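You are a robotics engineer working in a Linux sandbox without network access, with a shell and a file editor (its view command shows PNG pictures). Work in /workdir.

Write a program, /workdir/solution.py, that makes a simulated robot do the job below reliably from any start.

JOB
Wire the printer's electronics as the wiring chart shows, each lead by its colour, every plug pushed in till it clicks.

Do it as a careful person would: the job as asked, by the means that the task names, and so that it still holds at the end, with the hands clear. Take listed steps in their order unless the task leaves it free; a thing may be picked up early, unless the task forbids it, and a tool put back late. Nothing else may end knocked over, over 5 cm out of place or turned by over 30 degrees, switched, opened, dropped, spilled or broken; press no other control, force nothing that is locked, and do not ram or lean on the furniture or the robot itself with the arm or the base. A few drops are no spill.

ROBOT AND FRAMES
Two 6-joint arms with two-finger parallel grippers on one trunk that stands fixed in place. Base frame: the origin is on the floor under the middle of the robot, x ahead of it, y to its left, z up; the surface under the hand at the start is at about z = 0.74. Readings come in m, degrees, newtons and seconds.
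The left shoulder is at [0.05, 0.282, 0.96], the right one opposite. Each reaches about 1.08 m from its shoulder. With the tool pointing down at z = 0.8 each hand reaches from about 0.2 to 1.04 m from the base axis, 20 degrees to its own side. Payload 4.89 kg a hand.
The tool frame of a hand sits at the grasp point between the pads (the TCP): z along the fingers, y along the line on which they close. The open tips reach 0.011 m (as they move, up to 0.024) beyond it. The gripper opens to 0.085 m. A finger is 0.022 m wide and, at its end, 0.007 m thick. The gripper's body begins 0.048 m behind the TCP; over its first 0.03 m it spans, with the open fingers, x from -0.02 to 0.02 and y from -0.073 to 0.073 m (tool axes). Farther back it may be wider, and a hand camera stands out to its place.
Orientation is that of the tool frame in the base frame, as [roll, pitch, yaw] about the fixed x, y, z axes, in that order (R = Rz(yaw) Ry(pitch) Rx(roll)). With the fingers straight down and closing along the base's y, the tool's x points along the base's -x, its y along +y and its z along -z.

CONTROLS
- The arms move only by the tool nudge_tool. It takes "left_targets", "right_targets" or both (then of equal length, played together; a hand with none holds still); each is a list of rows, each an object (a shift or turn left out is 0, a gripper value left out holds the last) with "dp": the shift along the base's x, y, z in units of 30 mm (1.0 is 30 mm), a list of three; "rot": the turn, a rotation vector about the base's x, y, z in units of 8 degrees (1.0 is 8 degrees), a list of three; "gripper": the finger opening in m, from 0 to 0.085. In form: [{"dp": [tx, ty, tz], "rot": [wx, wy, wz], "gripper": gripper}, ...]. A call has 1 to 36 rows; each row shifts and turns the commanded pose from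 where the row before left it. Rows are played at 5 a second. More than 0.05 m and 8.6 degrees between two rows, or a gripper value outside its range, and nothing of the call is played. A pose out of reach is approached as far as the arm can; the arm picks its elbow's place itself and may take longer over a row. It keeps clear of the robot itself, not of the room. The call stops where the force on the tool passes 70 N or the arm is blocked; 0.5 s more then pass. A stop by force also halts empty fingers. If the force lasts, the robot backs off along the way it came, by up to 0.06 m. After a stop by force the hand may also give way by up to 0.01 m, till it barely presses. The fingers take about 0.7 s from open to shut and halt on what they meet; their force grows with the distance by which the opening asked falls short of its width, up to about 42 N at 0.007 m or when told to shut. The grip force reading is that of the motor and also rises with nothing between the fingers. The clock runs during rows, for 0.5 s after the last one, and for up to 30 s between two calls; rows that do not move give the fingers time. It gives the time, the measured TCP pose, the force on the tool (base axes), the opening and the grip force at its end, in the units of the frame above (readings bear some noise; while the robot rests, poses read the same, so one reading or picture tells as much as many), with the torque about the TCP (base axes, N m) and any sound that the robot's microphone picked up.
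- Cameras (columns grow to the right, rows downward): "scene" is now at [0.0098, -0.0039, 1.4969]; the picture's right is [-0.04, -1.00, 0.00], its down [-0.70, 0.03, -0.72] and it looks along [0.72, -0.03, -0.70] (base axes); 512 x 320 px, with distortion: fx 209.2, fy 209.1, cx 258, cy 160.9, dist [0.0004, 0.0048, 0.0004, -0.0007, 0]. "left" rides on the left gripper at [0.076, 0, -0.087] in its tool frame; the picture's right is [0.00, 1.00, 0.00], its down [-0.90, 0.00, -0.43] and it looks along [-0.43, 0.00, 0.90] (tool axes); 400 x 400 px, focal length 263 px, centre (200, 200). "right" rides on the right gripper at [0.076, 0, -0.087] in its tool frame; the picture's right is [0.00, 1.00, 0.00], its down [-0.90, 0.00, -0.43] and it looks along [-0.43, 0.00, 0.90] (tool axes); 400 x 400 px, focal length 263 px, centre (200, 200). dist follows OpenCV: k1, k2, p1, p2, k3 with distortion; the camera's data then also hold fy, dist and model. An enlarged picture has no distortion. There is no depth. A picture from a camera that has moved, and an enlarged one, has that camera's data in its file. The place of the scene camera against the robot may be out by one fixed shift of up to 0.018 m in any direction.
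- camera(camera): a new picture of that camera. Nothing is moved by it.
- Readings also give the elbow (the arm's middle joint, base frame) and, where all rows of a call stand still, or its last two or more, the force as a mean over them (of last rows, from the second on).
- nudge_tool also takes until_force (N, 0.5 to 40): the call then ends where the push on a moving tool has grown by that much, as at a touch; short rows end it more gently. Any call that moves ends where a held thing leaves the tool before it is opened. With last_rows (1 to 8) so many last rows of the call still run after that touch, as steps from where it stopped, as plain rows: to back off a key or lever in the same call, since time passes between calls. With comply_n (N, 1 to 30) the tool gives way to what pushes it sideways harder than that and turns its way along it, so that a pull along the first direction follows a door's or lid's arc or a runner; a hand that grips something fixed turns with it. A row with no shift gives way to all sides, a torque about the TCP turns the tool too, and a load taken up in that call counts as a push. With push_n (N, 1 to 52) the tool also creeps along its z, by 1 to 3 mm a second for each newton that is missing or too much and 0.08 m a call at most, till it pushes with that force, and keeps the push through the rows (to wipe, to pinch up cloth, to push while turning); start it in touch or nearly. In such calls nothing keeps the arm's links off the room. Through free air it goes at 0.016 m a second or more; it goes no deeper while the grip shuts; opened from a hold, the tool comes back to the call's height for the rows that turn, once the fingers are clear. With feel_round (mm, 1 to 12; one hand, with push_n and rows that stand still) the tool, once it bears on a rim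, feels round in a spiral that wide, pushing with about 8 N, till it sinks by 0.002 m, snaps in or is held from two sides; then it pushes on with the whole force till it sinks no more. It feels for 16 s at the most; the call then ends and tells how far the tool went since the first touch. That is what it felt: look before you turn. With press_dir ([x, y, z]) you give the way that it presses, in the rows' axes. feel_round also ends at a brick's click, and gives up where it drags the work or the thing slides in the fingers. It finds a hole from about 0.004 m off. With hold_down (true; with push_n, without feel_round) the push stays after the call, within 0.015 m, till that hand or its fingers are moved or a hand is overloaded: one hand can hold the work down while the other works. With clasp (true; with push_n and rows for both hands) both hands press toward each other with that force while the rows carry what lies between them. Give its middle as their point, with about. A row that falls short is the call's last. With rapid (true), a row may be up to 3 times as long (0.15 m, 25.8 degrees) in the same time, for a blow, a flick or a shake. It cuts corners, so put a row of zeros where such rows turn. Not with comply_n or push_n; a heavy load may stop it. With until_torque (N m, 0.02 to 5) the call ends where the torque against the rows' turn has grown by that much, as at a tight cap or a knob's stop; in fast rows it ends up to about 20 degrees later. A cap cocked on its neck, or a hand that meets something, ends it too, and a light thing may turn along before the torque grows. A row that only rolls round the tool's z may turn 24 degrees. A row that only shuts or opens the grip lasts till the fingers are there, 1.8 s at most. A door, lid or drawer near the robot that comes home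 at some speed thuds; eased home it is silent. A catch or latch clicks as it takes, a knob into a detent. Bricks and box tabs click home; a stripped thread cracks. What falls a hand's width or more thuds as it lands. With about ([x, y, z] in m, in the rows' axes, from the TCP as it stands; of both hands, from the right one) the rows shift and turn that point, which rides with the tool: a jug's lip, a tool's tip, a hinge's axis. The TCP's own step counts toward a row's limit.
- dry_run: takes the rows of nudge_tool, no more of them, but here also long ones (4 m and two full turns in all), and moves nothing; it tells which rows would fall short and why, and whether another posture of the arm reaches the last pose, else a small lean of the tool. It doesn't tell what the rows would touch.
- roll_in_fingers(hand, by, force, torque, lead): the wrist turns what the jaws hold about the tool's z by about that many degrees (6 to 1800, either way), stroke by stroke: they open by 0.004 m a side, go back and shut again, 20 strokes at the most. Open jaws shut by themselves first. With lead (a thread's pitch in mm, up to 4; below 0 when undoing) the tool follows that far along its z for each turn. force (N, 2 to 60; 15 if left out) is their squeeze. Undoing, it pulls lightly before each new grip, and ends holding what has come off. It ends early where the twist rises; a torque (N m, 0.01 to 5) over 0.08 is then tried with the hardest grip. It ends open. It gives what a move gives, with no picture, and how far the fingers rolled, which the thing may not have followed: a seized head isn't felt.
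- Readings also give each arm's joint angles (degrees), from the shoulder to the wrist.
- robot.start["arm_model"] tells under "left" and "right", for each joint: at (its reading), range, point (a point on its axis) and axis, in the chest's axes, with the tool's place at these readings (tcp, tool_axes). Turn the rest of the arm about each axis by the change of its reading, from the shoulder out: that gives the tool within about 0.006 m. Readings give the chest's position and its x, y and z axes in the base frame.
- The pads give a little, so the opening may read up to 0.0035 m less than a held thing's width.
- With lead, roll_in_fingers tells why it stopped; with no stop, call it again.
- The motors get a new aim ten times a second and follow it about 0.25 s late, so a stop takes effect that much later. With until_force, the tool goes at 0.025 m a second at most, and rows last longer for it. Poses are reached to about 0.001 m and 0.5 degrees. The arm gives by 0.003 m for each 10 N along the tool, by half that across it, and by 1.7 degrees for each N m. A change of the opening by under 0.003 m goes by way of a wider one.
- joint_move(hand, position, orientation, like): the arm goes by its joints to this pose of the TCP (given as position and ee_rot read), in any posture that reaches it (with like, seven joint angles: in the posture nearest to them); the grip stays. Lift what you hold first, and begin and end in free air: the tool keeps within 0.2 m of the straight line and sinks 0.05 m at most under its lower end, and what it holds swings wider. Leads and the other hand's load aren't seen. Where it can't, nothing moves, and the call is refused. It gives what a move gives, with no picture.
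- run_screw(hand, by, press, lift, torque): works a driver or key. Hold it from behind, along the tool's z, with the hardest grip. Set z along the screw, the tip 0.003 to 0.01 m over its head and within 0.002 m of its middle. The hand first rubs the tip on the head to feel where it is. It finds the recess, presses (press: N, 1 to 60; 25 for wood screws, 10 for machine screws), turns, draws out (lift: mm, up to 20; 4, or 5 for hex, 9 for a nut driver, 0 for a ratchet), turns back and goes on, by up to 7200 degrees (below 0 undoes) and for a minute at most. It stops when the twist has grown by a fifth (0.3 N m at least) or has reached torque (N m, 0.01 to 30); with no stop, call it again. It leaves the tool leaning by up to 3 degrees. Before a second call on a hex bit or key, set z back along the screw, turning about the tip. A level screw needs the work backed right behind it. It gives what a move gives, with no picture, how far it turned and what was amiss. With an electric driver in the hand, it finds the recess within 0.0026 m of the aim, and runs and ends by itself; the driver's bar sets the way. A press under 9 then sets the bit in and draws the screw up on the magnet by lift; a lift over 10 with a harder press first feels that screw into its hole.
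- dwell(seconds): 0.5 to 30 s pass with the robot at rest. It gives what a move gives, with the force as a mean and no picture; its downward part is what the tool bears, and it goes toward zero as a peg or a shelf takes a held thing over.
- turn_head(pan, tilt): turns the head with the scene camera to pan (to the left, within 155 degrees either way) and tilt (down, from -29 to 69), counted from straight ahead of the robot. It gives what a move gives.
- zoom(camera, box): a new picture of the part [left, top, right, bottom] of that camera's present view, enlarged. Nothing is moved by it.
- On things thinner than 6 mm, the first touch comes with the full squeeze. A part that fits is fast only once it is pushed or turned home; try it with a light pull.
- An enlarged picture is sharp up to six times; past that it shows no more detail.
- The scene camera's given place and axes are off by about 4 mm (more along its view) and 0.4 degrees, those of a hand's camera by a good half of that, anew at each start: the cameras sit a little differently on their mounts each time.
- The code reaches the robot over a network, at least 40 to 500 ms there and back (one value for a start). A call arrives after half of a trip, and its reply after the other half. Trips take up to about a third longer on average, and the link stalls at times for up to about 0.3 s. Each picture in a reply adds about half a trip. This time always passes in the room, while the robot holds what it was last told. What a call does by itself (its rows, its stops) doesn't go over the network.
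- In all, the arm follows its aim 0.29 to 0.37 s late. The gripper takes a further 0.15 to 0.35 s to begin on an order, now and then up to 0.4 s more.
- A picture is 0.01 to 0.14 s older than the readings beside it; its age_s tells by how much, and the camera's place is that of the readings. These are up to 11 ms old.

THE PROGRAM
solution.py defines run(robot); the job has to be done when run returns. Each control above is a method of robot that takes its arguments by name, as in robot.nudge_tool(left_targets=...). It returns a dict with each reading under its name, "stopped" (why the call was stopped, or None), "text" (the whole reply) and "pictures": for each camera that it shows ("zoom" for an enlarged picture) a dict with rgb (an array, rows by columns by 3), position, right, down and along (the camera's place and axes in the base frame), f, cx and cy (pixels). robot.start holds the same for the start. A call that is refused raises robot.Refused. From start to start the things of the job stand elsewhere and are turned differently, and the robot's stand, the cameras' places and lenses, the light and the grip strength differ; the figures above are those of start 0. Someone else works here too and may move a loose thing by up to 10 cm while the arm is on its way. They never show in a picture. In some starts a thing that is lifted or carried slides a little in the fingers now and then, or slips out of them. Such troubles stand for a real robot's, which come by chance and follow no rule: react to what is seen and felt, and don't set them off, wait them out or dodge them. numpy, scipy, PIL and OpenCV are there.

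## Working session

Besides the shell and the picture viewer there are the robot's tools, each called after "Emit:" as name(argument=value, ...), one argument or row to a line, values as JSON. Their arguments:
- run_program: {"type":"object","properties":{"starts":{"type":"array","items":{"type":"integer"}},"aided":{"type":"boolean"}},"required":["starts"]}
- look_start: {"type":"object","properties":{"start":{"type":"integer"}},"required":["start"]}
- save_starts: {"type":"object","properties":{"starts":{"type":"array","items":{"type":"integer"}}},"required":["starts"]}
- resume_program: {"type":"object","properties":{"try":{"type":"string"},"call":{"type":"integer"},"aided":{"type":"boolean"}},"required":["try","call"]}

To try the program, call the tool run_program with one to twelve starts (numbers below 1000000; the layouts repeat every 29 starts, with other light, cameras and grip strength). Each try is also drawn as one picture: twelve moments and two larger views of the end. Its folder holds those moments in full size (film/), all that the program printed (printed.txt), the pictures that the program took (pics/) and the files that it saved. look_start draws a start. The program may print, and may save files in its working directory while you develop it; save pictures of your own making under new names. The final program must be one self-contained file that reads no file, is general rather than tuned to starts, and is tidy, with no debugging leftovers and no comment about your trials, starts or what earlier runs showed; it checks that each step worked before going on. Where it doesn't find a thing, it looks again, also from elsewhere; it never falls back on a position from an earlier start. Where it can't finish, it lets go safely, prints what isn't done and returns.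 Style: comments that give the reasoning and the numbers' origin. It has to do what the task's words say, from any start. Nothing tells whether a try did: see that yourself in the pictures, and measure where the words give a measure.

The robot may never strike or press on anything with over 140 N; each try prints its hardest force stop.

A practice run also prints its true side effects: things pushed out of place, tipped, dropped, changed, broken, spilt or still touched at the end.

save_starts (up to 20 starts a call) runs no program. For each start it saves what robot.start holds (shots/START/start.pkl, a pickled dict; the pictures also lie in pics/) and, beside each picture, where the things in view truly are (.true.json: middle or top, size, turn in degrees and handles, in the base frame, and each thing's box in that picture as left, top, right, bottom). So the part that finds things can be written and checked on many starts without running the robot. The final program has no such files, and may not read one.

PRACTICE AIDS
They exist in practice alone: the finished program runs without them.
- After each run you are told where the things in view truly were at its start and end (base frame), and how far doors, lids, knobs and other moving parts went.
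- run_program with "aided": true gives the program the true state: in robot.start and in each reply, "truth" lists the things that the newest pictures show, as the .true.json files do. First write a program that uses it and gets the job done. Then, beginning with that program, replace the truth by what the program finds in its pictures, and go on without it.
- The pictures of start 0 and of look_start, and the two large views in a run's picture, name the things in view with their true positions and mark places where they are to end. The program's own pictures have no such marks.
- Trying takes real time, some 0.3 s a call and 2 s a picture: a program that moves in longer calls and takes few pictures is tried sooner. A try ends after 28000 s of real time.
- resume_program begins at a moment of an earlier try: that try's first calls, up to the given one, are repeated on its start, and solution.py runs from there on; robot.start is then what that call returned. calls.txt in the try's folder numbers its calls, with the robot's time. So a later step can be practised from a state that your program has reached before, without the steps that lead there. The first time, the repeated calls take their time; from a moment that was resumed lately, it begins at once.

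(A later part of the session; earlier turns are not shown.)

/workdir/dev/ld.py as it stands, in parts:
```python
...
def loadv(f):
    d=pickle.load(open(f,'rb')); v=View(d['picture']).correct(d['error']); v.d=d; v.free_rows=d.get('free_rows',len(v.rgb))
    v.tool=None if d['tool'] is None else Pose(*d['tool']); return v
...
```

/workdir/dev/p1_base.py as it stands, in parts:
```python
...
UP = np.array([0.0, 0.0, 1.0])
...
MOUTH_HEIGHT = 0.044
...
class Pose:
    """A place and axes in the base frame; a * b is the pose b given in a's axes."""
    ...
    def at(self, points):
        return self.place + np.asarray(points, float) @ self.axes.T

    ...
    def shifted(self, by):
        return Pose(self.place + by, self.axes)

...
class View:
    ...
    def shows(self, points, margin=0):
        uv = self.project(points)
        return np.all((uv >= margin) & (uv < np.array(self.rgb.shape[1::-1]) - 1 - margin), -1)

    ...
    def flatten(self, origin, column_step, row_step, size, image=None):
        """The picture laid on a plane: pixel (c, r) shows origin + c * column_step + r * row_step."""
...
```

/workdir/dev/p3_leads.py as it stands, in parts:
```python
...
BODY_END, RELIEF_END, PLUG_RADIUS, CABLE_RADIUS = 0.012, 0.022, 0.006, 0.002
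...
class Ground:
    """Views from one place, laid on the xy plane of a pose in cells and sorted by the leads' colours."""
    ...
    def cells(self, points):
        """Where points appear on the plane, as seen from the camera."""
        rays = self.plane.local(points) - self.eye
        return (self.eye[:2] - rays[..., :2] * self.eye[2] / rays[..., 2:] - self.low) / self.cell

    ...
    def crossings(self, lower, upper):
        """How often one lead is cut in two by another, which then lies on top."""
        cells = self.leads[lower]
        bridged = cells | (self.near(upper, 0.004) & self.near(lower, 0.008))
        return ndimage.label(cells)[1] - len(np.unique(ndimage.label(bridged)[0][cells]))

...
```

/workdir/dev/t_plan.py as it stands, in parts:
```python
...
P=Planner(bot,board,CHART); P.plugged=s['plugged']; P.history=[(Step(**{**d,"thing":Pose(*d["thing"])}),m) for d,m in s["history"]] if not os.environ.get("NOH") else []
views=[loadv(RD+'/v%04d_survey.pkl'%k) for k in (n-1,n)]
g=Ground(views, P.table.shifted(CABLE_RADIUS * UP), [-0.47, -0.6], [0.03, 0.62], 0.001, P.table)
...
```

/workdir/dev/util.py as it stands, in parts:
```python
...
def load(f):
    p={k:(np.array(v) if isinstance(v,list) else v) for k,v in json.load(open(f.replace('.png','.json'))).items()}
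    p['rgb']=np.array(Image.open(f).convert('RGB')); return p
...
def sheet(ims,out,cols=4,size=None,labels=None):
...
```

```bash
cd /workdir/dev; cat p5_act.py
```

```text
# ---------------------------------------------------------------- the work

class Mishap(Exception):
    """A step didn't work; the fingers are open and hold nothing."""


class Wiring(Planner):
    """Carries out the steps, and checks each."""

    def __init__(self, bot, board, chart):
        super().__init__(bot, board, chart)
        self.colours = {name: colour for colour, pair in chart.items() for name in pair}
        self.ground = None
        self.doubtful = set()   # Sockets whose plug may have been loosened.
        self.pressed = set()    # Sockets whose plug was felt to be home since.

    def seat(self, name):
        return socket_pose(self.board, name) * Pose([-BODY_END, 0, 0])

    def on_table(self, views):
        return Ground(views, self.table.shifted(CABLE_RADIUS * UP), [-0.47, -0.6], [0.03, 0.62], 0.001, self.table)

    def survey(self):
        """Looks at the table with the scene camera.  Returns the sockets whose plug it doesn't see."""
        areas = [np.concatenate([box_corners([-0.44, y - 0.22, 0], [0, y + 0.22, 0]), [[0, y - 0.1, 0.06], [0, y + 0.1, 0.06]]])
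                 for y in (-0.22, 0.25)]
        views = [self.bot.picture("scene", self.table.at(area), "survey") for area in areas]
        self.ground = self.on_table(views)
        row = Ground(views, self.board, [-0.12, -0.31], [0.01, 0.35], 0.001, chroma=self.ground.chroma)
        return {name for name in self.plugged if not row.shows_plug(self.colours[name], self.seat(name))}

    def search(self):
        """Looks for a step with the hand cameras, part by part of the table.  None if there is none."""
        for x in (-0.1, -0.3):
            for y in (0.1, -0.1, 0.35, -0.35):
                hand, target = "left" if y > 0 else "right", self.table.at([x, y, 0])
                pose = self.bot.aim(hand, target, self.board.yaw, 60, 0.42, 10)
                if self.bot.reaches(hand, pose) and self.bot.move(hand, pose):
                    view = self.bot.picture(hand, target + box_corners([-0.2, -0.22, 0], [0.2, 0.22, 0]), "search")
                    self.bot.park(hand)
                    self.ground = self.on_table([view])
                    step = self.next_step(self.ground)
                    if step:
                        return step
        return None

    # Taking and leaving.

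    def look(self, hand, pose, spot, opening):
        """Brings the hand to a pose, and returns what its camera sees round a spot on the table."""
        if not self.bot.move(hand, pose, opening=opening):
            raise Mishap("out of reach")
        view = self.bot.picture(hand, spot.at(box_corners([-0.045, -0.045, 0], [0.045, 0.045, 0])), "pre")
        return Ground([view], raised(spot, CABLE_RADIUS), [-0.06, -0.06], [0.06, 0.06], 0.0007, self.table)

    def inspect(self, step, opening):
        """Looks closely at a plug, from one side and from behind.  Returns its pose."""
        hand, colour, plug = step.hand, step.colour, step.thing
        # A plug that isn't quite as the survey showed it is looked at anew from where it is.
        for _ in range(3):
            expected = levelled(plug)
            behind = look_pose(plug, step.tilt)
            # 0.08 m to the side gives 25 degrees of parallax and keeps the plug in the picture.
            beside = [behind.shifted(aside * expected.axes[:, 1] + 0.01 * UP) for aside in (0.08, -0.08, 0.05, -0.05)]
            beside = [pose for pose in beside if self.gets_to(hand, opening, pose, behind)]
            if not beside:
                raise Mishap("out of reach")
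            grounds, roughs = [], [expected]
            for pose in (beside[0], behind):
                grounds.append(self.look(hand, pose, expected, opening))
                roughs.append(min(grounds[-1].plugs(colour, 2), default=None,
                                  key=lambda found: np.linalg.norm(found.place - roughs[-1].place)))
                if roughs[-1] is None or np.linalg.norm(roughs[-1].place - step.thing.place) > 0.035:
                    log("  seen", None, getattr(grounds[-1], "scores", None))  #DBG
                    raise Mishap("moved")
            plug = self.inspected[colour] = locate_plug(grounds, colour, roughs[1:])
            log("  seen", expected.inverse() * plug, grounds[-1].scores, self.truly(colour, plug))  #DBG
            keep("e%04d" % self.bot.count, (colour, (expected.place, expected.axes)))  #DBG
            if np.linalg.norm((plug.place - expected.place)[:2]) < 0.02 and abs(wrap(plug.yaw - expected.yaw)) < 25:
                break
        return plug

    def lower(self, hand, goal, force, up=UP):
        """Goes down to the goal, the last 14 mm gently.  Returns how far above it something was touched."""
        self.bot.move(hand, goal.shifted(0.014 * up), step=0.02)
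        self.bot.move(hand, goal, step=0.003, until_force=force)
        return (self.bot.pose(hand).place - goal.place) @ up

    def release(self, hand, colour):
        """Opens the fingers, and wider while a plug that its cable has turned stays wedged between them."""
        for opening in PLUG_WIDTH[colour] + PLUG_PLAY + np.array([0, 0.012, 0.024]):
            if self.bot.grip(hand, opening) < opening + 0.001:
                break

    def holds(self, hand, colour):
        return self.bot.opening(hand) > PLUG_WIDTH[colour] - 0.003

    def take_plug(self, step):
        """Grips a plug as it lies.  Returns its pose in the hand."""
        bot, hand, colour = self.bot, step.hand, step.colour
        opening = PLUG_WIDTH[colour] + PLUG_PLAY
        plug = self.inspect(step, opening)
        grasp, up = plug_grasp(plug, step.tilt, opening), facing(plug).axes[:, 2]
        if not self.gets_to(hand, opening, grasp):
            raise Mishap("out of reach")
        del self.inspected[colour]
        # Fingers that stand on a cable still get half of the plug.
        above = self.lower(hand, grasp, 5, up)
        if above > 0.0055:
            raise Mishap("blocked")
        if above > 0.0015:
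            bot.move(hand, bot.pose(hand).shifted(0.001 * up))
        width = bot.grip(hand, 0)
        log("  gripped", plug, width, "above %.4f" % above)  #DBG
        # The pads centre the plug and turn it square to them; its height and pitch stay.
        held = bot.pose(hand).inverse() * facing(plug)
        held = Pose(held.place * [1, 0, 1], frame(0, angles(held.axes)[1]))
        if -0.0025 < width - PLUG_WIDTH[colour] < 0.0012:
            return held
        # Across its narrow sides a flat plug measures 12 mm, and from edge to edge 20.
        if colour != "black" and 0.0105 < width < 0.021:
            self.roll_over(step, plug, held)
            raise Mishap("on its side")
        self.release(hand, colour)
        raise Mishap("missed")

    def roll_over(self, step, plug, held):
        """Rolls the held plug from its side towards lying flat, and lets go just over the table.

        The shorter way comes first; as the cable may spring back, the ways take turns."""
        bot, hand = self.bot, step.hand
        opening = PLUG_WIDTH[step.colour] + PLUG_PLAY
        way = -np.sign(angles(plug.axes)[2]) * (-1) ** self.mishaps(step.colour, "on its side")
        for roll in way * np.array([60, 50, 40, -60, -50, -40, 0]):
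            goal = levelled(plug) * Pose([0, 0, 0], frame(0, 0, roll)) * held.inverse()
            goal = goal.shifted(UP * over_table(goal, opening, 0.005))
            if self.gets_to(hand, opening, goal):
                break
        log("  roll_over", roll, goal)  #DBG
        bot.move(hand, bot.pose(hand).shifted(0.015 * UP), goal.shifted(0.01 * UP), goal, step=0.01)
        self.release(hand, step.colour)
        bot.move(hand, goal.shifted(0.03 * goal.axes[:, 2]), step=0.015)
        bot.move(hand, look_pose(plug, step.tilt))

    def lay_down(self, step, held, goal):
        """Lays the held plug on the table below the goal."""
        if self.holds(step.hand, step.colour):
            self.bot.move(step.hand, raised(goal) * held.inverse(), step=0.03)
            self.lower(step.hand, raised(goal, PLUG_RADIUS - 0.001) * held.inverse(), 3)
        self.release(step.hand, step.colour)

    def give_up(self, step, held, why):
        """Lays the held plug down in the open, from where it can be taken anew."""
        plug = self.bot.pose(step.hand) * held
        rest = self.holds(step.hand, step.colour) and self.shift(
            self.ground, step.colour, plug, [(step.hand, step.tilt)], self.room(self.ground, step.colour))
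        self.lay_down(step, held, rest.route[-1] if rest else levelled(step.thing))
        raise Mishap(why)

    def guard(self, colour):
        """Options that end a move where a lead catches on another, before 9 N pull a plug out.

        A lead that catches again and again has to be pulled free all the same."""
        return {"until_force": 4 + 2 * self.mishaps(colour, "caught")} if self.plugged else {}

    def bring(self, step):
        """Takes the plug along the step's route.  Returns its pose in the hand."""
        bot, hand, colour = self.bot, step.hand, step.colour
        held = self.take_plug(step)
        if not bot.move(hand, *(pose * held.inverse() for pose in step.route), step=0.03, **self.guard(colour)):
            why = "caught" if self.holds(hand, colour) else "slipped out"
            self.lay_down(step, held, levelled(step.thing))
            raise Mishap(why)
        if step.free_route and not bot.move(hand, *(pose * held.inverse() for pose in step.free_route), step=0.02):
            self.give_up(step, held, "slipped out")
        if not self.holds(hand, colour):
            self.give_up(step, held, "slipped out")
        return held

    # Plugging in.

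    def still_aligned(self, step, held):
        """Whether the plug is in the fingers as it was taken; it is looked at over two backgrounds."""
        for again in (False, True):
            if again:
                self.bot.move(step.hand, self.bot.pose(step.hand).shifted(0.02 * (UP + self.board.axes[:, 0])))
            plug = self.bot.pose(step.hand) * held
            view = self.bot.picture(step.hand, plug.at(box_corners([-0.025, -0.012, -0.012], [0.01, 0.012, 0.012])), "held")
            keep("h%04d" % self.bot.count, (step.colour, (plug.place, plug.axes)))  #DBG
            log("  held", self.truly(step.colour, plug))  #DBG
            if sits_right(view, step.colour, plug):
                return True
        return False

    def push(self, hand, distance):
        """Pushes inwards.  A plug slides in against 8 to 10 N, so at 18 N it is home or has missed the mouth."""
        row = {"dp": list(self.board.axes[:, 0] * 0.002 / 0.03)}
        return self.bot.play(hand, [row] * int(distance / 0.002), until_force=18)

    def insert(self, step):
        bot, hand, colour, name = self.bot, step.hand, step.colour, step.socket
        held = self.bring(step)
        # After three such regrips it is the look that errs, and the push has to tell.
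        if self.mishaps(colour, "slid") % 4 < 3 and not self.still_aligned(step, held):
            self.give_up(step, held, "slid")
        _, near, close, seat = self.approach(colour, name)
        before = seat * Pose([-TIP_LENGTH[colour] - 0.003, 0, 0]) * held.inverse()
        bot.move(hand, near * held.inverse(), close * held.inverse(), step=0.02)
        bot.move(hand, before, step=0.01)
        if not self.holds(hand, colour):
            self.give_up(step, held, "slipped out")
        bot.settle(hand, before, seat.axes.T[1:])
        bot.heard("snap")
        log("  before", np.round(seat.local((bot.pose(hand) * held).place) * 1000, 1))  #DBG
        self.push(hand, TIP_LENGTH[colour] + 0.011)
        clicked = at_once = bot.heard("snap")
        log("  pushed", np.round(seat.local((bot.pose(hand) * held).place) * 1000, 1), clicked)  #DBG
        if not clicked and self.holds(hand, colour):
            bot.play(hand, [REST] * 2, push_n=20, feel_round=4, press_dir=list(self.board.axes[:, 0]))
            clicked = bot.heard("snap")
            log("  felt", seat.inverse() * bot.pose(hand) * held, clicked)  #DBG
        if not clicked:
            bot.move(hand, bot.pose(hand).shifted(-0.03 * self.board.axes[:, 0]), step=0.004)
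            bot.move(hand, raised(bot.pose(hand) * held) * held.inverse())
            self.give_up(step, held, "slid")
        self.release(hand, colour)
        self.plugged.add(name)
        self.pressed.discard(name)
        # One that had to be felt in may sit askew.
        if not at_once:
            self.doubtful.add(name)

    def press(self, name):
        """Grips a plug in its socket and pushes it home again; a socket found empty is open again."""
        colour = self.colours[name]
        self.doubtful.discard(name)
        self.pressed.add(name)
        grasps = [(hand, grasp_pose(self.seat(name), tilt)) for tilt in TILTS for hand in HANDS]
        hand, grasp = min(grasps[:2], key=lambda g: arm_posture(*g)[0])
        self.bot.move(hand, grasp.shifted(0.07 * UP), opening=PLUG_WIDTH[colour] + PLUG_PLAY)
        if self.lower(hand, grasp, 3) < 0.006:
            self.bot.grip(hand, 0)
            if self.holds(hand, colour):
                self.push(hand, TIP_LENGTH[colour] + 0.006)
            else:
                self.plugged.discard(name)
            self.release(hand, colour)
        log("PRESS", name, name in self.plugged, self.bot.sounds)  #DBG
        self.bot.park(hand)

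    def truly(self, colour, pose):  #DBG
        T = self.bot.readings.get("truth")  #DBG
        if not T or pose is None: return ""  #DBG
        out = []  #DBG
        for t in (T["things"] if isinstance(T, dict) else T):  #DBG
            if t["name"] == colour + " plug":  #DBG
                d = pose.local(t["centre"]) + [0.005 - TIP_LENGTH[colour] / 2, 0, 0]  #DBG
                if np.linalg.norm(d) < 0.03: out.append("%s y%d t%s z%s" % (np.round(d * 1000, 1), round(wrap(t.get("yaw", 0) + 90 - pose.yaw)), t.get("tilt"), t.get("foot_top_z")))  #DBG
        return "TRUE %s" % out  #DBG

    # Other steps.

    def relay(self, step):
        held = self.bring(step)
        self.lay_down(step, held, (step.free_route or step.route)[-1])

    def tow(self, step):
        bot, hand = self.bot, step.hand
        opening = 2 * CABLE_RADIUS + CABLE_PLAY
        # A cable that arches over the table seems to lie to one side, except from right behind it.
        spot = step.thing
        for _ in range(3):
            expected = spot
            spot = self.look(hand, look_pose(expected, step.tilt), expected, opening).cable_at(step.colour, expected)
            log("  cable", spot and expected.inverse() * spot)  #DBG
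            if spot is None or not self.can_pinch(hand, spot, step.tilt, opening - 0.004):
                raise Mishap("moved")
            if np.linalg.norm(spot.place - expected.place) < 0.005:
                break
        self.inspected.pop(step.colour, None)
        # The cable is so thin that the fingers have to stand on the table.
        if self.lower(hand, grasp_pose(spot, step.tilt, CABLE_RADIUS).shifted(-0.002 * UP), 2) > 0.005:
            raise Mishap("blocked")
        why = "missed"
        if bot.grip(hand, 0) > 0.0005:
            now = bot.pose(hand)
            there = now.shifted(step.route[0].place - step.thing.place)
            drawn = bot.move(hand, now.shifted(0.025 * UP), there.shifted(0.025 * UP), there.shifted(0.004 * UP),
                             step=0.015, **self.guard(step.colour))
            why = None if drawn else "caught"
        bot.grip(hand, opening)
        if why:
            raise Mishap(why)

    def work(self):
        """Goes on till all is plugged in and seen to be; 50 steps are four times what that takes."""
        for _ in range(50):
            began = time.process_time()  #DBG
            unseen = self.survey()
            keep("s%04d" % self.bot.count, dict(board=(self.board.place, self.board.axes), plugged=set(self.plugged), history=[({**vars(s), "thing": (s.thing.place, s.thing.axes), "route": [], "free_route": []}, m) for s, m in self.history]))  #DBG
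            # A pop is a plug leaving its catch; it may still sit in the socket.
            if self.bot.heard("pop"):
                self.doubtful, self.pressed = set(self.plugged), set()
            all_in = len(self.plugged) == len(SOCKET_Y)
            suspects = (unseen - self.pressed) | (self.doubtful if all_in else set())
            for name in sorted(suspects, key=SOCKET_Y.get):
                self.press(name)
            if suspects:
                continue
            step = None if all_in else self.next_step(self.ground) or self.search()
            if step is None:
                return
            log("STEP #%d" % self.bot.count, step.kind, step.colour, step.hand, step.tilt, "cost %.2f" % step.cost, "thing", self.table.inverse() * step.thing, "goal", step.socket or self.table.inverse() * (step.free_route or step.route)[-1], "over", step.free_route and self.table.inverse() * step.free_route[0], "cpu %.1f" % (time.process_time() - began))  #DBG
            try:
                {"insert": self.insert, "tow": self.tow}.get(step.kind, self.relay)(step)
                self.history.append((step, None))
            except Mishap as mishap:
                self.history.append((step, str(mishap)))
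            log("RESULT", step.kind, step.colour, self.history[-1][1] or "done")  #DBG
            self.bot.park(step.hand)


def run(robot):
    bot = Robot(robot)
    for hand in HANDS:
        bot.park(hand)
    # Where the board or the chart isn't made out, the head looks again in other directions.
    for pan in (None, 0, 20, -20):
        if pan is not None:
            bot.turn_head(pan, 42)
        board = measure_board(bot)
        chart = board and read_chart(bot, board)
        if chart:
            break
    else:
        print("Not done: the sockets or the chart could not be made out, and no lead is plugged in.")
        return
    wiring = Wiring(bot, board, chart)
    wiring.work()
    missing = [f"{colour} lead to {name}" for colour in COLOURS for name in wiring.open_sockets(colour)]
    print("Not done: " + ", ".join(missing) + "." if missing else "All ten plugs have clicked in.")
```

```bash
cd /workdir/dev; cat p2_board.py; cat build.sh show.sh; cat t_tow.py vw.py seq.py
```

```text
# ---------------------------------------------------------------- the board

def spot_board(bot):
    """The board's rough pose from the scene camera, by its plywood and three circuit boards."""
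    level, cell = TABLE + 0.025, 0.004
    view = bot.picture("scene", box_corners([0.55, -0.6, level], [1.2, 0.75, level]), "board")
    table = np.median(tint(view.flatten(np.array([0.5, -0.3, TABLE]), [0, 0.01, 0], [0.01, 0, 0],
                                        (60, 25))).reshape(-1, 3), 0)
    red_green, blue_green, _ = np.moveaxis(tint(view.rgb) - table, -1, 0)
    masks = np.stack([(blue_green < -0.3) & (red_green > 0.1) & (red_green < 0.6),
                      (blue_green < -0.3) & (red_green < -0.15),
                      red_green > 0.7,
                      blue_green > 0.2], -1).astype(np.float32)
    # Plywood, green, red and blue board as (x from, x to, y from, y to) in the board's frame.
    patches = [(0.0, 0.11, -0.345, 0.345), (0.005, 0.11, -0.102, 0.102),
               (0.005, 0.092, -0.300, -0.212), (0.005, 0.092, 0.206, 0.268)]
    x, y = np.meshgrid(np.arange(-0.02, 0.13, cell), np.arange(-0.37, 0.37, cell), indexing="ij")
    model = np.stack([(x >= a) & (x <= b) & (y >= c) & (y <= d) for a, b, c, d in patches], -1)
    model[..., 0] &= ~model[..., 1:].any(-1)
    best = (0.0, None)
    for yaw in range(-20, 21):
        area = Pose([0.85, 0.05, level], frame(yaw))
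        corner = np.array([-0.35, -0.8, 0])
        flat = view.flatten(area.at(corner), area.axes[:, 1] * cell, area.axes[:, 0] * cell, (400, 175), masks)
        _, score, _, (column, row) = cv2.minMaxLoc(
            cv2.matchTemplate(flat, model.astype(np.float32), cv2.TM_CCOEFF_NORMED))
        if score > best[0]:
            place = area.at(corner + [row * cell + 0.02, column * cell + 0.37, 0])
            best = score, Pose([place[0], place[1], TABLE + MOUTH_HEIGHT], area.axes)
    log("spot_board", best)  #DBG
    return best[1] if best[0] > 0.4 else None


def mouth_in(view, mouth, slack):
    """The pixel of a white socket's dark mouth (13.6 x 6 mm) within slack of its pose, or None."""
    cell = 0.00025
    y, z = np.meshgrid(np.arange(-40, 41) * cell, np.arange(-26, 27) * cell)
    blur = max(0.0006, 0.5 * np.linalg.norm(mouth.place - view.pose.place) / view.f) / cell
    model = ndimage.gaussian_filter(((abs(y) > 0.0068) | (abs(z) > 0.003)).astype(np.float32), blur)
    reach = int(slack / cell)
    flat = view.flatten(mouth.at([0, -(40 + reach) * cell, -(26 + reach) * cell]), mouth.axes[:, 1] * cell,
                        mouth.axes[:, 2] * cell, (81 + 2 * reach, 53 + 2 * reach))
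    flat = ndimage.gaussian_filter(flat.mean(-1, dtype=np.float32), 0.0004 / cell)
    scores = cv2.matchTemplate(flat, model, cv2.TM_CCOEFF_NORMED)
    _, score, _, (column, row) = cv2.minMaxLoc(scores)
    if score < 0.8 or not (0 < column < 2 * reach and 0 < row < 2 * reach):
        return None
    peak = [(a - c) / (2 * (a - 2 * b + c))
            for a, b, c in (scores[row, column - 1:column + 2], scores[row - 1:row + 2, column])]
    return view.project(mouth.at([0, (column + peak[0] - reach) * cell, (row + peak[1] - reach) * cell]))


def socket_pose(board, name):
    return board * Pose([0, SOCKET_Y[name], 0])


def sightings(board, views, slack):
    """The white sockets' mouths that the views show, as (camera, view, place on the board, pixel)."""
    found = []
    for camera, view in views:
        for name in WHITE_SOCKETS:
            mouth = socket_pose(board, name)
            if view.shows(mouth.at([[0, 0.012, 0], [0, -0.012, 0]]), 4).all():
                pixel = mouth_in(view, mouth, slack)
                if pixel is not None:
                    found.append((camera, view, [0, SOCKET_Y[name], 0], pixel))
    return found


def fit_board(board, seen):
    """Fits the board's pose and the cameras' mounting errors to sightings, and corrects their views.

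    Returns the board, the errors, and how many mouths the fit explains for each camera."""
    # The task states how far the mounts may be off; the scene camera has an extra fixed shift.
    spread = np.array([[0.01] * 3 + [0.007] * 3] + [[0.002, 0.002, 0.003] + [0.004] * 3] * 2)

    def unpack(v):
        return Pose(v[:3], frame(v[3])), dict(zip(CAMERAS, v[4:].reshape(3, 6) * spread))

    def misses(pose, errors):
        """How far each ray passes by its mouth, in standard errors.

        The hands' places are read to 0.1 mm; a scene camera pixel spans about 1 mm."""
        return np.array([(view.correct(errors[camera]).project(pose.at(place)) - pixel) / view.f
                         * view.pose.local(pose.at(place))[2] / (0.0008 if camera == "scene" else 0.0002)
                         for camera, view, place, pixel in seen]).reshape(-1, 2)

    def misfit(v):
        return np.concatenate([[(v[2] - TABLE - MOUTH_HEIGHT) / 0.001], v[4:] / 2, misses(*unpack(v)).ravel()])

    begin = np.concatenate([board.place, [board.yaw], np.zeros(18)])
    board, errors = unpack(least_squares(misfit, begin, loss="soft_l1", x_scale=[1e-3] * 3 + [0.1] + [1] * 18).x)
    explained = [sighting[0] for sighting, miss in zip(seen, misses(board, errors)) if np.hypot(*miss) < 2]
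    log("fit_board", board, {c: "%d/%d" % (explained.count(c), sum(s[0] == c for s in seen)) for c in CAMERAS}, {c: np.round(np.r_[e[:3] * 1000, np.degrees(e[3:])], 2) for c, e in errors.items()})  #DBG
    return board, errors, {camera: explained.count(camera) for camera in CAMERAS}


def look_at_sockets(bot, hand, board):
    """Views of the mouths with one hand's camera.

    A mounting error turns with the hand while the board stays, so views from very different
    directions tell the two apart."""
    views = []
    for yaw, slope, distance in ((-40, 50, 0.25), (0, 62, 0.24), (40, 45, 0.25), (0, 22, 0.22)):
        for y in SIDE[hand] * np.arange(0.085, 0.28, 0.02) + 0.015:
            pose = bot.aim(hand, board.at([0, y, 0]), board.yaw + yaw, slope, distance, 10)
            if bot.reaches(hand, pose):
                bot.move(hand, pose, opening=0.085)
                views.append((hand, bot.picture(hand, board.at([[0, y - 0.13, 0], [0, y + 0.13, 0]]), "cal")))
                break
    bot.park(hand)
    return views


def measure_board(bot):
    """Finds the board to about 0.3 mm and calibrates the cameras on it.  None if it isn't found."""
    bot.errors = {camera: np.zeros(6) for camera in CAMERAS}
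    board = spot_board(bot)
    if board is None:
        return None
    far = [("scene", bot.picture("scene", board.at(box_corners([0, y - 0.17, 0], [0, y + 0.17, 0])), "cal"))
           for y in (-0.07, 0.19)]
    seen = sightings(board, far, 0.012)
    board = fit_board(board, seen)[0]
    bot.wall = board.place[1] + 0.72
    near = [view for hand in HANDS for view in look_at_sockets(bot, hand, board)]
    # The scene camera's errors add up to 32 mm at most; the hands see most mouths where the board truly is.
    shifts = np.arange(-0.032, 0.033, 0.008)
    board = max((board.shifted([x, y, 0]) for x in shifts for y in shifts),
                key=lambda trial: len(sightings(trial, near, 0.007)))
    board = fit_board(board, seen + sightings(board, near, 0.007))[0]
    for slack in (0.012, 0.004):
        board, bot.errors, counts = fit_board(board, sightings(board, far + near, slack))
    return board if counts["scene"] >= 4 and min(counts[hand] for hand in HANDS) >= 7 else None


def read_chart(bot, board):
    """The pair of sockets for each colour of lead, from the bars on the chart.  None if it can't be read."""
    # Each bar's tint less that of the paper 16 mm below it, in the order of COLOURS.
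    inks = np.array([[0.9, -0.1, -0.9], [-0.7, -0.5, -0.85], [-0.4, 0.55, -0.8], [0.15, -1.0, -0.45], [0, 0, -1.35]])
    view = bot.picture("scene", board.at(box_corners([0.2, -0.25, -0.08], [0.2, 0.25, 0.26])), "chart")
    # Laid on an upright plane 0.2 m behind the mouths, the bars are 100 mm long and 52 mm apart.
    cell = 0.002
    flat = view.flatten(board.at([0.2, 0.25, 0.26]), -board.axes[:, 1] * cell, -UP * cell, (250, 170))
    flat = cv2.blur(tint(flat), (35, 1))
    misfit = np.linalg.norm((flat[:-8] - flat[8:])[:, :, None] - inks, axis=-1)
    misfit = ndimage.minimum_filter1d(misfit, 9, axis=0)
    bars = np.stack([misfit[26 * row:len(misfit) - 26 * (4 - row)] for row in range(5)], 2).reshape(-1, 5, 5)
    # The three motor leads have like plugs; the yellow and the black one fit only their own sockets.
    kinds = np.array([0, 0, 0, 1, 2])
    bars[:, kinds[:, None] != kinds] = np.inf
    bars = bars[np.argmin(bars.min(2).sum(1))]
    chart = {COLOURS[ink]: pair for ink, pair in zip(bars.argmin(1), CHART_ROWS)}
    log("chart", chart, bars.min(1))  #DBG
    return chart if len(chart) == len(COLOURS) and bars.min(1).max() < 0.7 else None
#!/bin/bash
cd /workdir/dev; cat p[0-9]_*.py $1 > ../solution.py; python3 -c "import ast;ast.parse(open('../solution.py').read())"
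#!/bin/bash
# one line a step; -q leaves out the steps that went plainly
python3 - "$@" <<'PY'
import sys,re
Q='-q' in sys.argv
for d in [a for a in sys.argv[1:] if a!='-q']:
    print('==',d)
    cur=''; t=''; odd=False; n=0
    for l in open(d+'/log.txt'):
        l=l.rstrip()
        m=re.match(r'   #(\d+) t=([\d.]+)',l)
        if m:
            t=m.group(2)
            for w in ('pop','thud','leant','out of reach','blocked','other arm','short','scrap'):
                if w in l: cur+=' <%s#%s>'%(w,m.group(1)); odd=True
        elif l.startswith('STEP'):
            w=l.split(); g=re.search(r'goal (.*?) over',l).group(1); n+=1
            cur='%s %s %s %s%s %s'%(w[1],w[2],w[3],w[4][0],w[5],g if not g.startswith('[') else '')
        elif l.startswith('  seen None'): cur+=' unseen'
        elif l.startswith('  seen'):
            p=[float(x) for x in re.search(r'\| (.*?)\]',l).group(1).split()]
            m=re.search(r"TRUE \['\[(.*?)\] y(-?\d+) t(\d+)",l)
            v=[float(x) for x in m.group(1).split()] if m else [0,0,0]
            dp=p[1]-(int(m.group(3))-90) if m else 0
            if abs(p[1])>4 or abs(p[2])>6: cur+=' (p%d r%d)'%(p[1],p[2]); odd=True
            if max(abs(v[0])/2,abs(v[1]),abs(v[2]))>1.05 or abs(dp)>3: cur+=' err(%s p%.0f)'%(' '.join(m.group(1).split()),dp); odd=True
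        elif l.startswith('  gripped'):
            w=float(l.split()[-3])*1000
            if not (15.5<w<16.6 or ('black' in cur and 11.3<w<12.5)): cur+=' w%.1f'%w; odd=True
        elif l.startswith('  roll_over'): cur+=' roll'+l.split()[1]
        elif l.startswith('SAB'): cur+=' | '+l; odd=True
        elif 'REFUSED' in l: cur+=l; odd=True
        elif l.startswith('  held'):
            m=re.search(r"TRUE \['\[(.*?)\] y(-?\d+) t(\d+)",l)
            if m and (abs(int(m.group(3))-90)>3 or abs(float(m.group(1).split()[2]))>1.05): cur+=' held(%s t%s)'%(' '.join(m.group(1).split()),m.group(3)); odd=True
        elif l.startswith('  edge'):
            if abs(float(l.split()[2]))>1.1: cur+=' e%s/%s'%tuple(l.split()[2:4]); odd=True
        elif l.startswith('  pushed'):
            if 'True' not in l: cur+=' p%s!'%(l.split('[')[1].split()[0]); odd=True
        elif l.startswith('  felt'): cur+=' '+l.strip()
        elif l.startswith('RESULT'):
            r=' '.join(l.split()[3:])
            if r!='done' or odd or not Q: print(cur,*(['->',r] if r!='done' else []))
            cur=''; odd=False
        elif l.startswith('PRESS'): print(cur,l); cur=''
    print(cur,'steps',n,'t',t)
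PY
import sys,re
A=sys.argv[1:]
exec(open('/workdir/dev/ld.py').read())
ims=[];labels=[]
for pat in A:
  for RD in sorted(glob.glob('/workdir/runs/'+pat)):
    board=Pose(*pickle.load(open(sorted(glob.glob(RD+'/s0*.pkl'))[0],'rb'))['board']); table=board.shifted(-MOUTH_HEIGHT*UP)
    L=open(RD+'/log.txt').read().split('\n')
    for i,l in enumerate(L):
        if l.startswith('STEP') and ' tow ' in l and any(x.startswith('RESULT tow') and 'moved' in x for x in L[i:i+6]):
            colour=l.split()[3]; v=[float(x) for x in re.search(r'thing \[(.*?)\]',l).group(1).replace('|','').split()]
            spot=table*Pose(v[:3],frame(v[3])); n=int(L[i+2].split()[0][1:])
            V=loadv(RD+'/v%04d_pre.pkl'%n)
            g=Ground([V],raised(spot,CABLE_RADIUS),[-0.06,-0.06],[0.06,0.06],0.0007,table)
            r=g.cable_at(colour,spot)
            im=V.rgb.copy(); cv2.circle(im,tuple(V.project(spot.place).astype(int)),4,(255,0,255),-1)
            if r: cv2.line(im,*[tuple(V.project(r.at([x,0,0])).astype(int)) for x in (-0.008,0.008)],(0,255,255),2)
            ims.append(im); labels.append('%s %d %s %s'%(RD[-11:],n,colour,L[i+3][:30]))
sheet(ims,'/tmp/a.png',cols=4,labels=labels,size=300)
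import sys
A=sys.argv[1:]
exec(open('/workdir/dev/ld.py').read())
ims=[];labels=[]
for a in A:
    run,ns=a.split('/')
    for n in ns.split(','):
        f=glob.glob('/workdir/runs/%s/v%04d_*.pkl'%(run,int(n)))[0]; ims.append(loadv(f).rgb); labels.append(run[-8:]+' '+os.path.basename(f)[:-4])
sheet(ims,'/tmp/a.png',cols=int(os.environ.get('COLS',3)),labels=labels,size=int(os.environ.get('SIZE',400)))
# usage: seq.py RUNDIR OUT [first last]  -- top-down mosaics of the surveys
import sys,os
RD=os.path.abspath(sys.argv[1]); out=os.path.abspath(sys.argv[2])
exec(open('/workdir/dev/ld.py').read())
fs=sorted(glob.glob(RD+'/v*_survey.pkl'))
s=pickle.load(open(sorted(glob.glob(RD+'/s0*.pkl'))[0],'rb')); board=Pose(*s['board']); table=board.shifted(-MOUTH_HEIGHT*UP)
ims=[];labels=[]
cell=float(os.environ.get('CELL',0.0016))
lo,hi=(int(sys.argv[3]),int(sys.argv[4])) if len(sys.argv)>3 else (0,9999)
for a,b in zip(fs[::2],fs[1::2]):
    n=int(os.path.basename(b)[1:5])
    if not lo<=n<=hi: continue
    im=None
    size=(int(1.1/cell),int(0.6/cell))
    for f in (a,b):
        v=loadv(f)
        o=table.at([0.06,0.57,0.003])
        fl=v.flatten(o,-table.axes[:,1]*cell,-table.axes[:,0]*cell,size)
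        m=v.flatten(o,-table.axes[:,1]*cell,-table.axes[:,0]*cell,size,np.ones(v.rgb.shape[:2],np.float32))>0.99
        if im is None: im=fl
        else: im[m]=fl[m]
    ims.append(im); labels.append(n)
sheet(ims,out,cols=int(os.environ.get('COLS',3)),labels=labels)
```

```bash
cd /workdir/dev; ./show.sh ../runs/018_start32; CELL=0.0022 COLS=3 python3 seq.py ../runs/018_start32 /tmp/a.png 0 200
```

```text
== ../runs/018_start32
#26 clear blue l20 
#44 clear yellow l20 
#62 insert green l20 Y
#82 tow green l0 
#93 insert green l20 Y MOTOR
#115 insert black l10 HEAT
#135 insert black l20 RELAY held(0. -0.5 -1.4 t90)
#152 tow red l0  -> moved
#157 tow red l0  -> out of reach
#161 tow red l0  -> moved
#166 tow red l0 
#179 tow red l0  -> moved
#184 insert yellow r20 EXTRUDER
#203 insert yellow r20 EXT
#221 insert blue l20 Z MOTOR
#245 insert blue r20 Z
#267 tow red l0  -> moved
#272 tow red l0  -> moved
#277 tow red l0  -> moved
#282 insert red l20 X (p3 r-85) err(2.1 1.5 -0.1 p4) -> blocked
#292 tow red l0  -> moved
#297 tow red l0  -> moved
#302 tow red l0  -> moved
#307 tow red l0  -> moved
#312 tow red l0  -> moved
#317 tow red l0  -> moved
#322 tow red l0  -> moved
#327 insert red r20 X MOTOR (p2 r-88) err(2. 1.2 -0.1 p2) -> blocked
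#337 tow red l0  -> moved
#342 tow red l0  -> moved
#347 tow red l0  -> moved
#352 insert red l30 X (p3 r-85) err(3. 1.7 -0.4 p3) -> blocked
#362 tow red l0  -> moved
#367 tow red l0  -> moved
#372 insert red l10 X (p3 r-85) err(1.5 1.3 -0. p3) -> blocked
#382 tow red l0  -> moved
#387 tow red l0  -> moved
#392 tow red l0  -> moved
#397 tow red l0  -> moved
#402 tow red l0  -> moved
#407 tow red l0  -> moved
#412 insert red r20 X MOTOR (p3 r-86) err(1.9 1.3 -0.5 p3) -> blocked
#422 tow red l0  -> moved
#427 tow red l0  -> moved
#432 tow red l0  -> moved
#437 tow red l0  -> moved
#442 insert red l0 X (p3 r-87) err(1.1 1.7 -0.1 p3) -> blocked
#452 tow red l0  -> moved
#457 tow red l0  -> moved
#462 insert red r30 X (p2 r-87) err(2.7 1.4 -0.5 p3) -> blocked
 steps 50 t 1396.1
```

View /tmp/a.png

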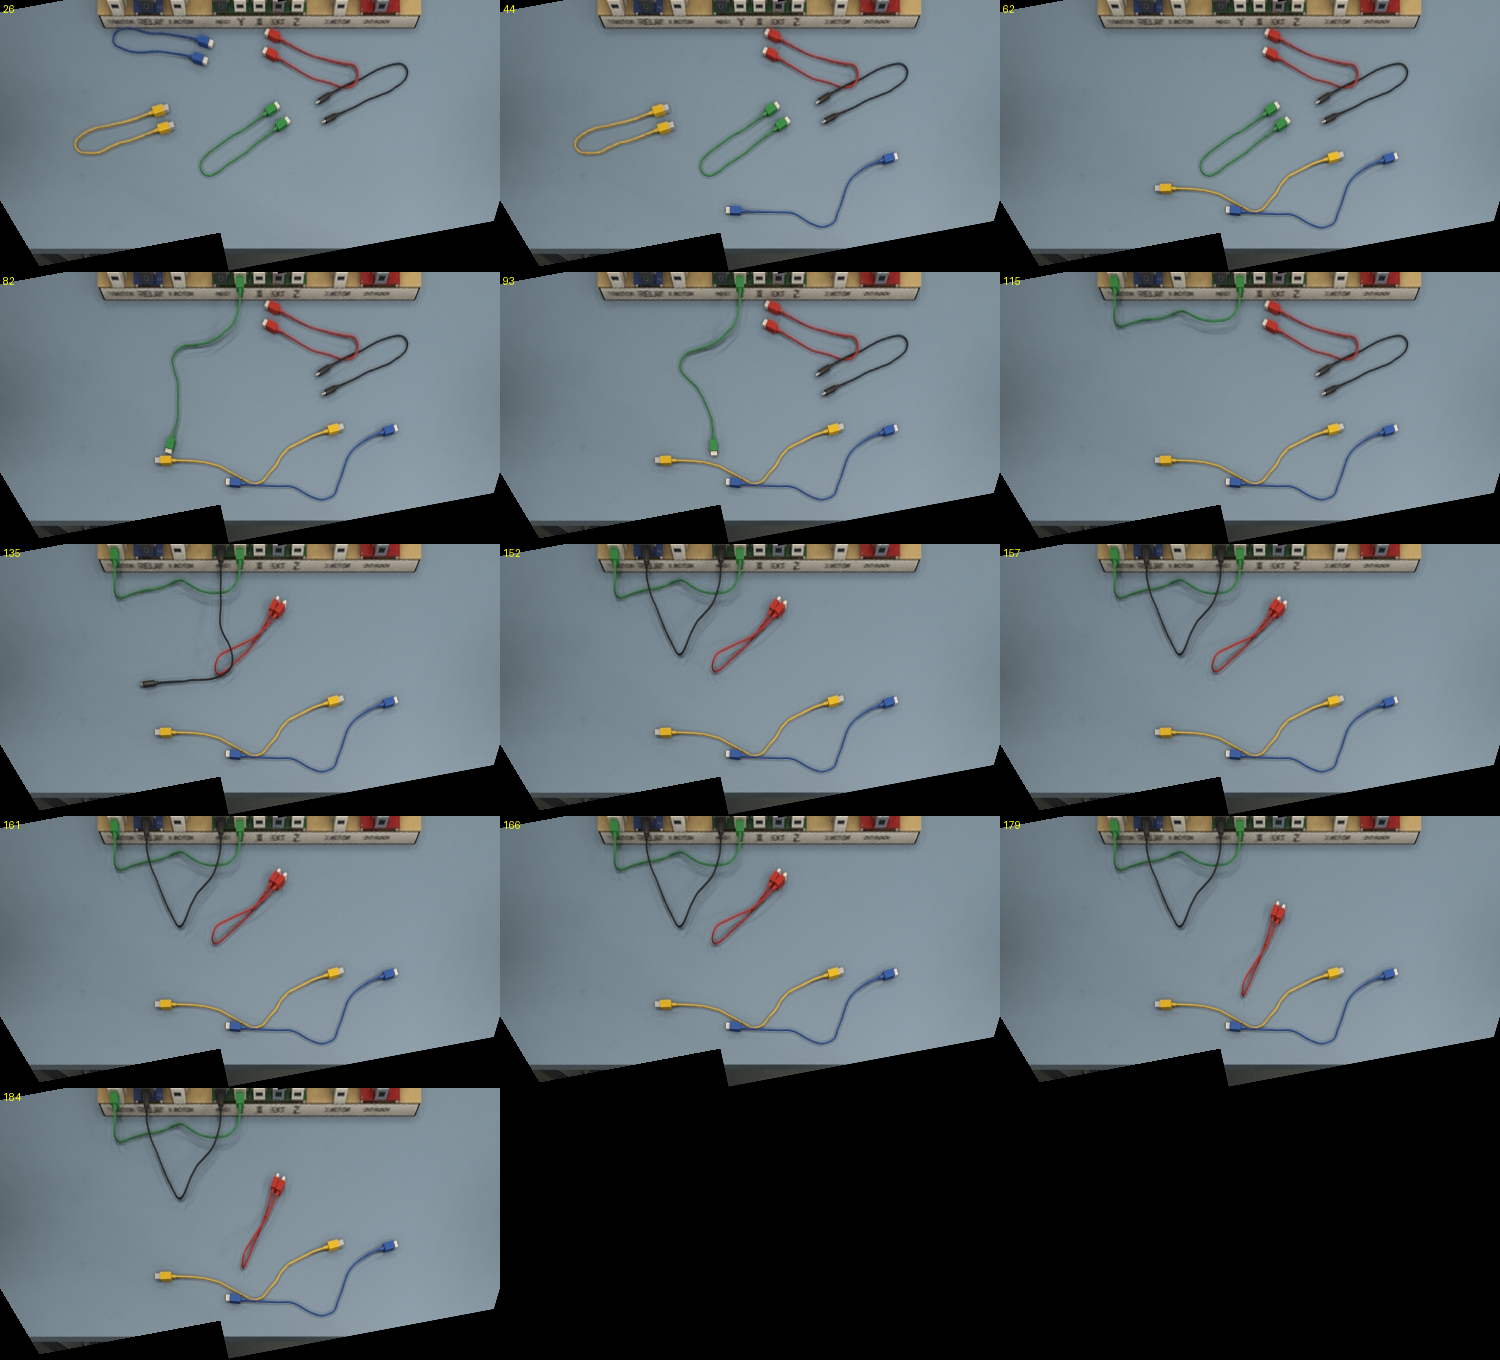

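```bash
cd /workdir/dev; COLS=4 SIZE=350 python3 vw.py 018_start32/154,163,168,170,181,269,284,286 2>&1 | tail -3; awk '/^STEP #115 /,/^RESULT/' ../runs/018_start32/log.txt | cut -c1-260; grep -B6 '^STEP #115 ' ../runs/018_start32/log.txt | cut -c1-300
```

```text
STEP #115 insert black left 10 cost 0.83 thing [-0.2019 -0.1554 0.0058 | 116.4 0.0 0.0] goal HEAT over [-0.2675 0.3095 0.4298 | -60.0 0.0 0.0] cpu 1.3
   #116 t=283.9 left 16 [0.5565 -0.1634 0.8522 | 116.4 9.9 0.1] F [-0.1  0.5  0. ] open 0.0203  
   #117 picture left pre [20, 86, 163, 229] 
   #118 t=286.7 left 3 [0.6226 -0.1326 0.8389 | 116.3 9.9 0.2] F [ 0.6  0.2 -0.7] open 0.0203  
   #119 picture left pre [123, 98, 264, 238] 
  fits [([0.6227 -0.1244 0.7462 | 116.8 0.2 11.6], 1.009), ([0.6227 -0.1244 0.7463 | 116.9 0.4 -17.9], 1.009)]
  seen [0.0006 -0.0002 0.0000 | 0.5 0.0 0.0] [('black', 0.96, 1.0, 0), ('black', 1.01, 1.0, 0)] TRUE ['[-0.5  0.   0. ] y0 t90 z[0.74, 0.752]']
   #120 t=290.2 left 4 [0.6254 -0.1279 0.7805 | 116.9 9.9 -0.2] F [ 0.3  0.8 -0.7] open 0.0203  
   #121 t=292.5 left 6 [0.6271 -0.1307 0.7658 | 116.9 9.9 -0.2] F [0.  0.3 0. ] open 0.0203 {'until_force': 5} 
   #122 t=294.8 left 3 [0.6272 -0.1306 0.7658 | 116.8 10.0 0.2] F [-0.1  0.4 -0.4] open 0.0121  
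  gripped [0.6227 -0.1244 0.7460 | 116.8 0.0 0.0] 0.0121 above -0.0007
   #123 t=312.9 left 20 [0.6299 -0.1716 1.1855 | 0.3 30.4 -0.4] F [0.1 0.  0.3] open 0.0121 {'until_force': 4} 
   #124 t=321.2 left 53 [0.5986 0.2679 1.0721 | -50.8 9.5 0.0] F [-0.2  0.4  0.6] open 0.0121  
   #125 t=325.7 left 53 [0.6832 0.1131 0.8240 | -0.3 9.7 0.3] F [-0.7 -1.4  0.6] open 0.0121  
   #126 picture left held [156, 195, 241, 280] 
  held TRUE ['[-0.4 -0.2 -0.2] y0 t90 z[0.798, 0.81]']
  edge black -0.4 1.0
   #127 t=328.8 left 7 [0.7842 0.1102 0.8045 | 0.2 10.2 -0.0] F [ 0.1 -0.3 -0.8] open 0.0121  
   #128 t=330.2 left 2 [0.7921 0.1098 0.8027 | -0.2 9.7 -0.1] F [ 0.8  0.5 -1.1] open 0.0121  
   #129 t=331.5 left 1 [0.7929 0.1101 0.8043 | -0.3 10.1 -0.0] F [ 1.2 -0.3  0.1] open 0.0121  
  before [-12.4  -0.2   0.3]
   #130 t=334.6 left 10 [0.8058 0.1099 0.8040 | -0.2 9.7 0.3] F [-1.   0.4 -0.2] open 0.0121 {'until_force': 18} ['heard: snap', "stopped in row 10 (left hand): the force on the tool changed by as much as was asked; the commanded pose now lies on the row's lin
  pushed [ 0.4 -0.2 -0.1] True
   #131 t=336.7 left 3 [0.8068 0.1098 0.8049 | -0.2 10.3 -0.1] F [ 0.1 -0.5 -0.1] open 0.0197  
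RESULT insert black done
   #112 t=273.2 left 3 [0.8061 0.3302 0.8384 | -0.1 20.1 -0.2] F [-0.7 -0.4 -0.5] open 0.024  
   #113 t=277.1 left 14 [0.4585 0.3592 1.1981 | -0.2 0.1 0.0] F [-0.1  0.   0.3] open 0.0401  
   #114 picture scene survey [249, 134, 438, 252] 
   #115 picture scene survey [130, 122, 297, 227] 
  agenda [(-0.02, 'black', 'in'), (0.2, 'black', 'clear'), (1.48, 'red', 'in'), (1.7, 'red', 'clear')] [('yellow', 'blue'), ('black', 'red')]
  plugs black [([-0.2019 -0.1554 0.0058 | 116.4 0.0 0.0], 7, 0.0), ([-0.1577 -0.1412 0.0058 | 122.4 0.0 0.0], 7, 0.0)]
STEP #115 insert black left 10 cost 0.83 thing [-0.2019 -0.1554 0.0058 | 116.4 0.0 0.0] goal HEAT over [-0.2675 0.3095 0.4298 | -60.0 0.0 0.0] cpu 1.3
```

View /tmp/a.png

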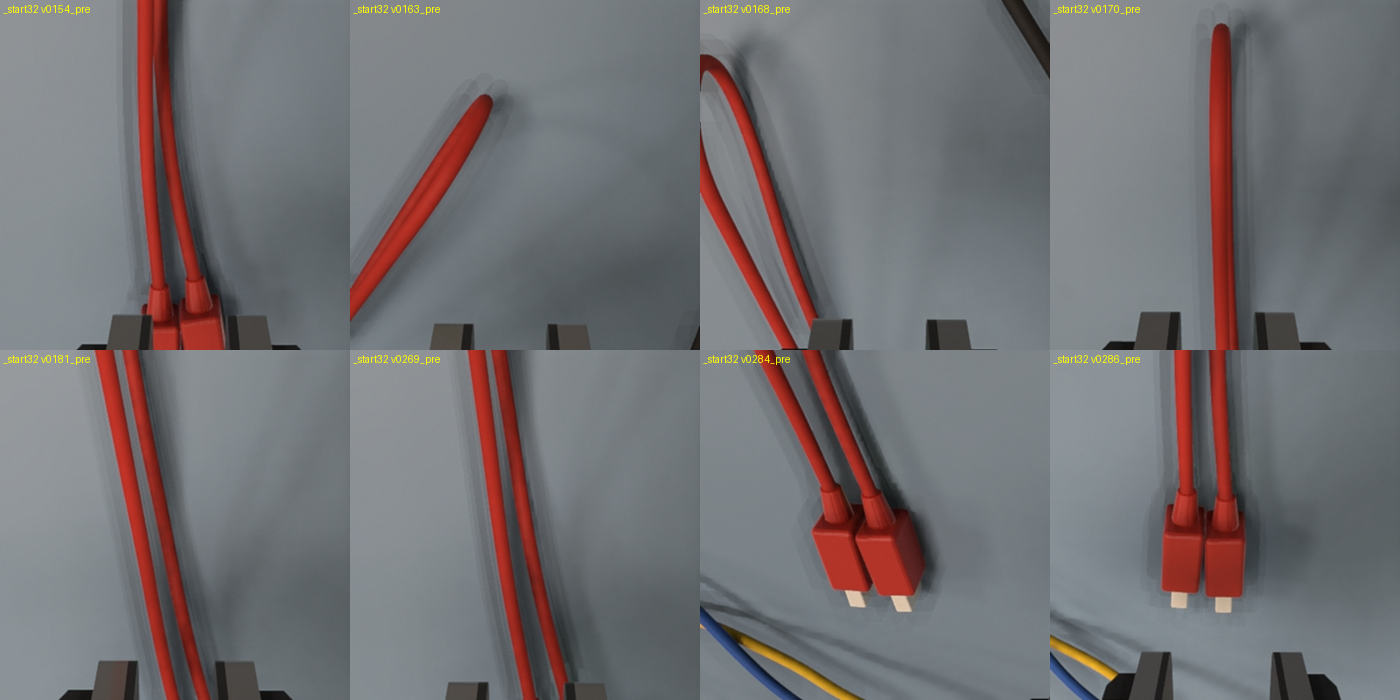

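```bash
cd /workdir/dev; cat ld.py; cat > t_cross.py <<'EOF'
import sys,os
RD=os.path.abspath('../runs/'+sys.argv[1]); N=int(sys.argv[2]); x,y=float(sys.argv[3]),float(sys.argv[4]); cols=sys.argv[5:7]
exec(open('/workdir/dev/ld.py').read())
s=pickle.load(open(sorted(glob.glob(RD+'/s0*.pkl'))[0],'rb')); board=Pose(*s['board']); table=board.shifted(-MOUTH_HEIGHT*UP)
views=[loadv(RD+'/v%04d_survey.pkl'%n) for n in (N-1,N)]
g=Ground(views, table.shifted(CABLE_RADIUS * UP), [-0.47, -0.6], [0.03, 0.62], 0.001, table)
print(g.crossings(*cols), g.crossings(*cols[::-1]))
ims=[]
for v in views:
    if v.shows(table.at([x,y,0])):
        ims.append(v.flatten(table.at([x+0.08,y+0.08,0.002]),-table.axes[:,1]*0.0004,-table.axes[:,0]*0.0004,(400,400)))
i,j=g.cells(table.at([x,y,0.002])).astype(int)
for c in cols:
    for m in (g.maps[c],g.leads[c].astype(np.float32)):
        ims.append(np.repeat(cv2.resize((m[i-80:i+80,j-80:j+80][::-1,::-1]*255).astype(np.uint8),(400,400),interpolation=cv2.INTER_NEAREST)[...,None],3,2))
sheet(ims,'/tmp/a.png',cols=3)
EOF
python3 t_cross.py 018_start32 115 -0.11 -0.2 red black
```

```text
import sys,glob,pickle,os
sys.path.insert(0,'/workdir/dev')
from util import sheet
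os.makedirs('/tmp/w',exist_ok=True); os.chdir('/tmp/w')
for _f in sorted(glob.glob('/workdir/dev/p[0-9]_*.py')): exec(compile(open(_f).read(),_f,'exec'))
def loadv(f):
    d=pickle.load(open(f,'rb')); v=View(d['picture']).correct(d['error']); v.d=d; v.free_rows=d.get('free_rows',len(v.rgb))
    v.tool=None if d['tool'] is None else Pose(*d['tool']); return v
import json,time
def true_plugs(T,colour):
    out=[]
    for t in (T["things"] if isinstance(T,dict) else T):
        if t["name"]==colour+" plug":
            p=Pose(t["centre"],frame(t["yaw"]+90)); out.append(p.shifted(p.axes[:,0]*(0.005-TIP_LENGTH[colour]/2)))
    return out
def draw_plug(v,colour,pose,im=None,c=(255,0,255)):
    im=v.rgb.copy() if im is None else im
    for part in plug_parts(colour):
        h=cv2.convexHull(np.round(v.project(pose.at(part))*16).astype(np.int32))
        cv2.polylines(im,[h],True,c,1,cv2.LINE_AA,4)
    return im
def paint(g):
    im=np.zeros(g.seen.shape+(3,))+60*g.table[...,None]
    for c,rgb in dict(red=(255,0,0),green=(0,255,0),blue=(0,80,255),yellow=(255,255,0),black=(255,255,255)).items(): im+=g.maps[c][...,None]*rgb
    return np.clip(im,0,255).astype(np.uint8)[::-1,::-1].copy()
CHART=dict(zip(COLOURS,CHART_ROWS))
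1 0
```

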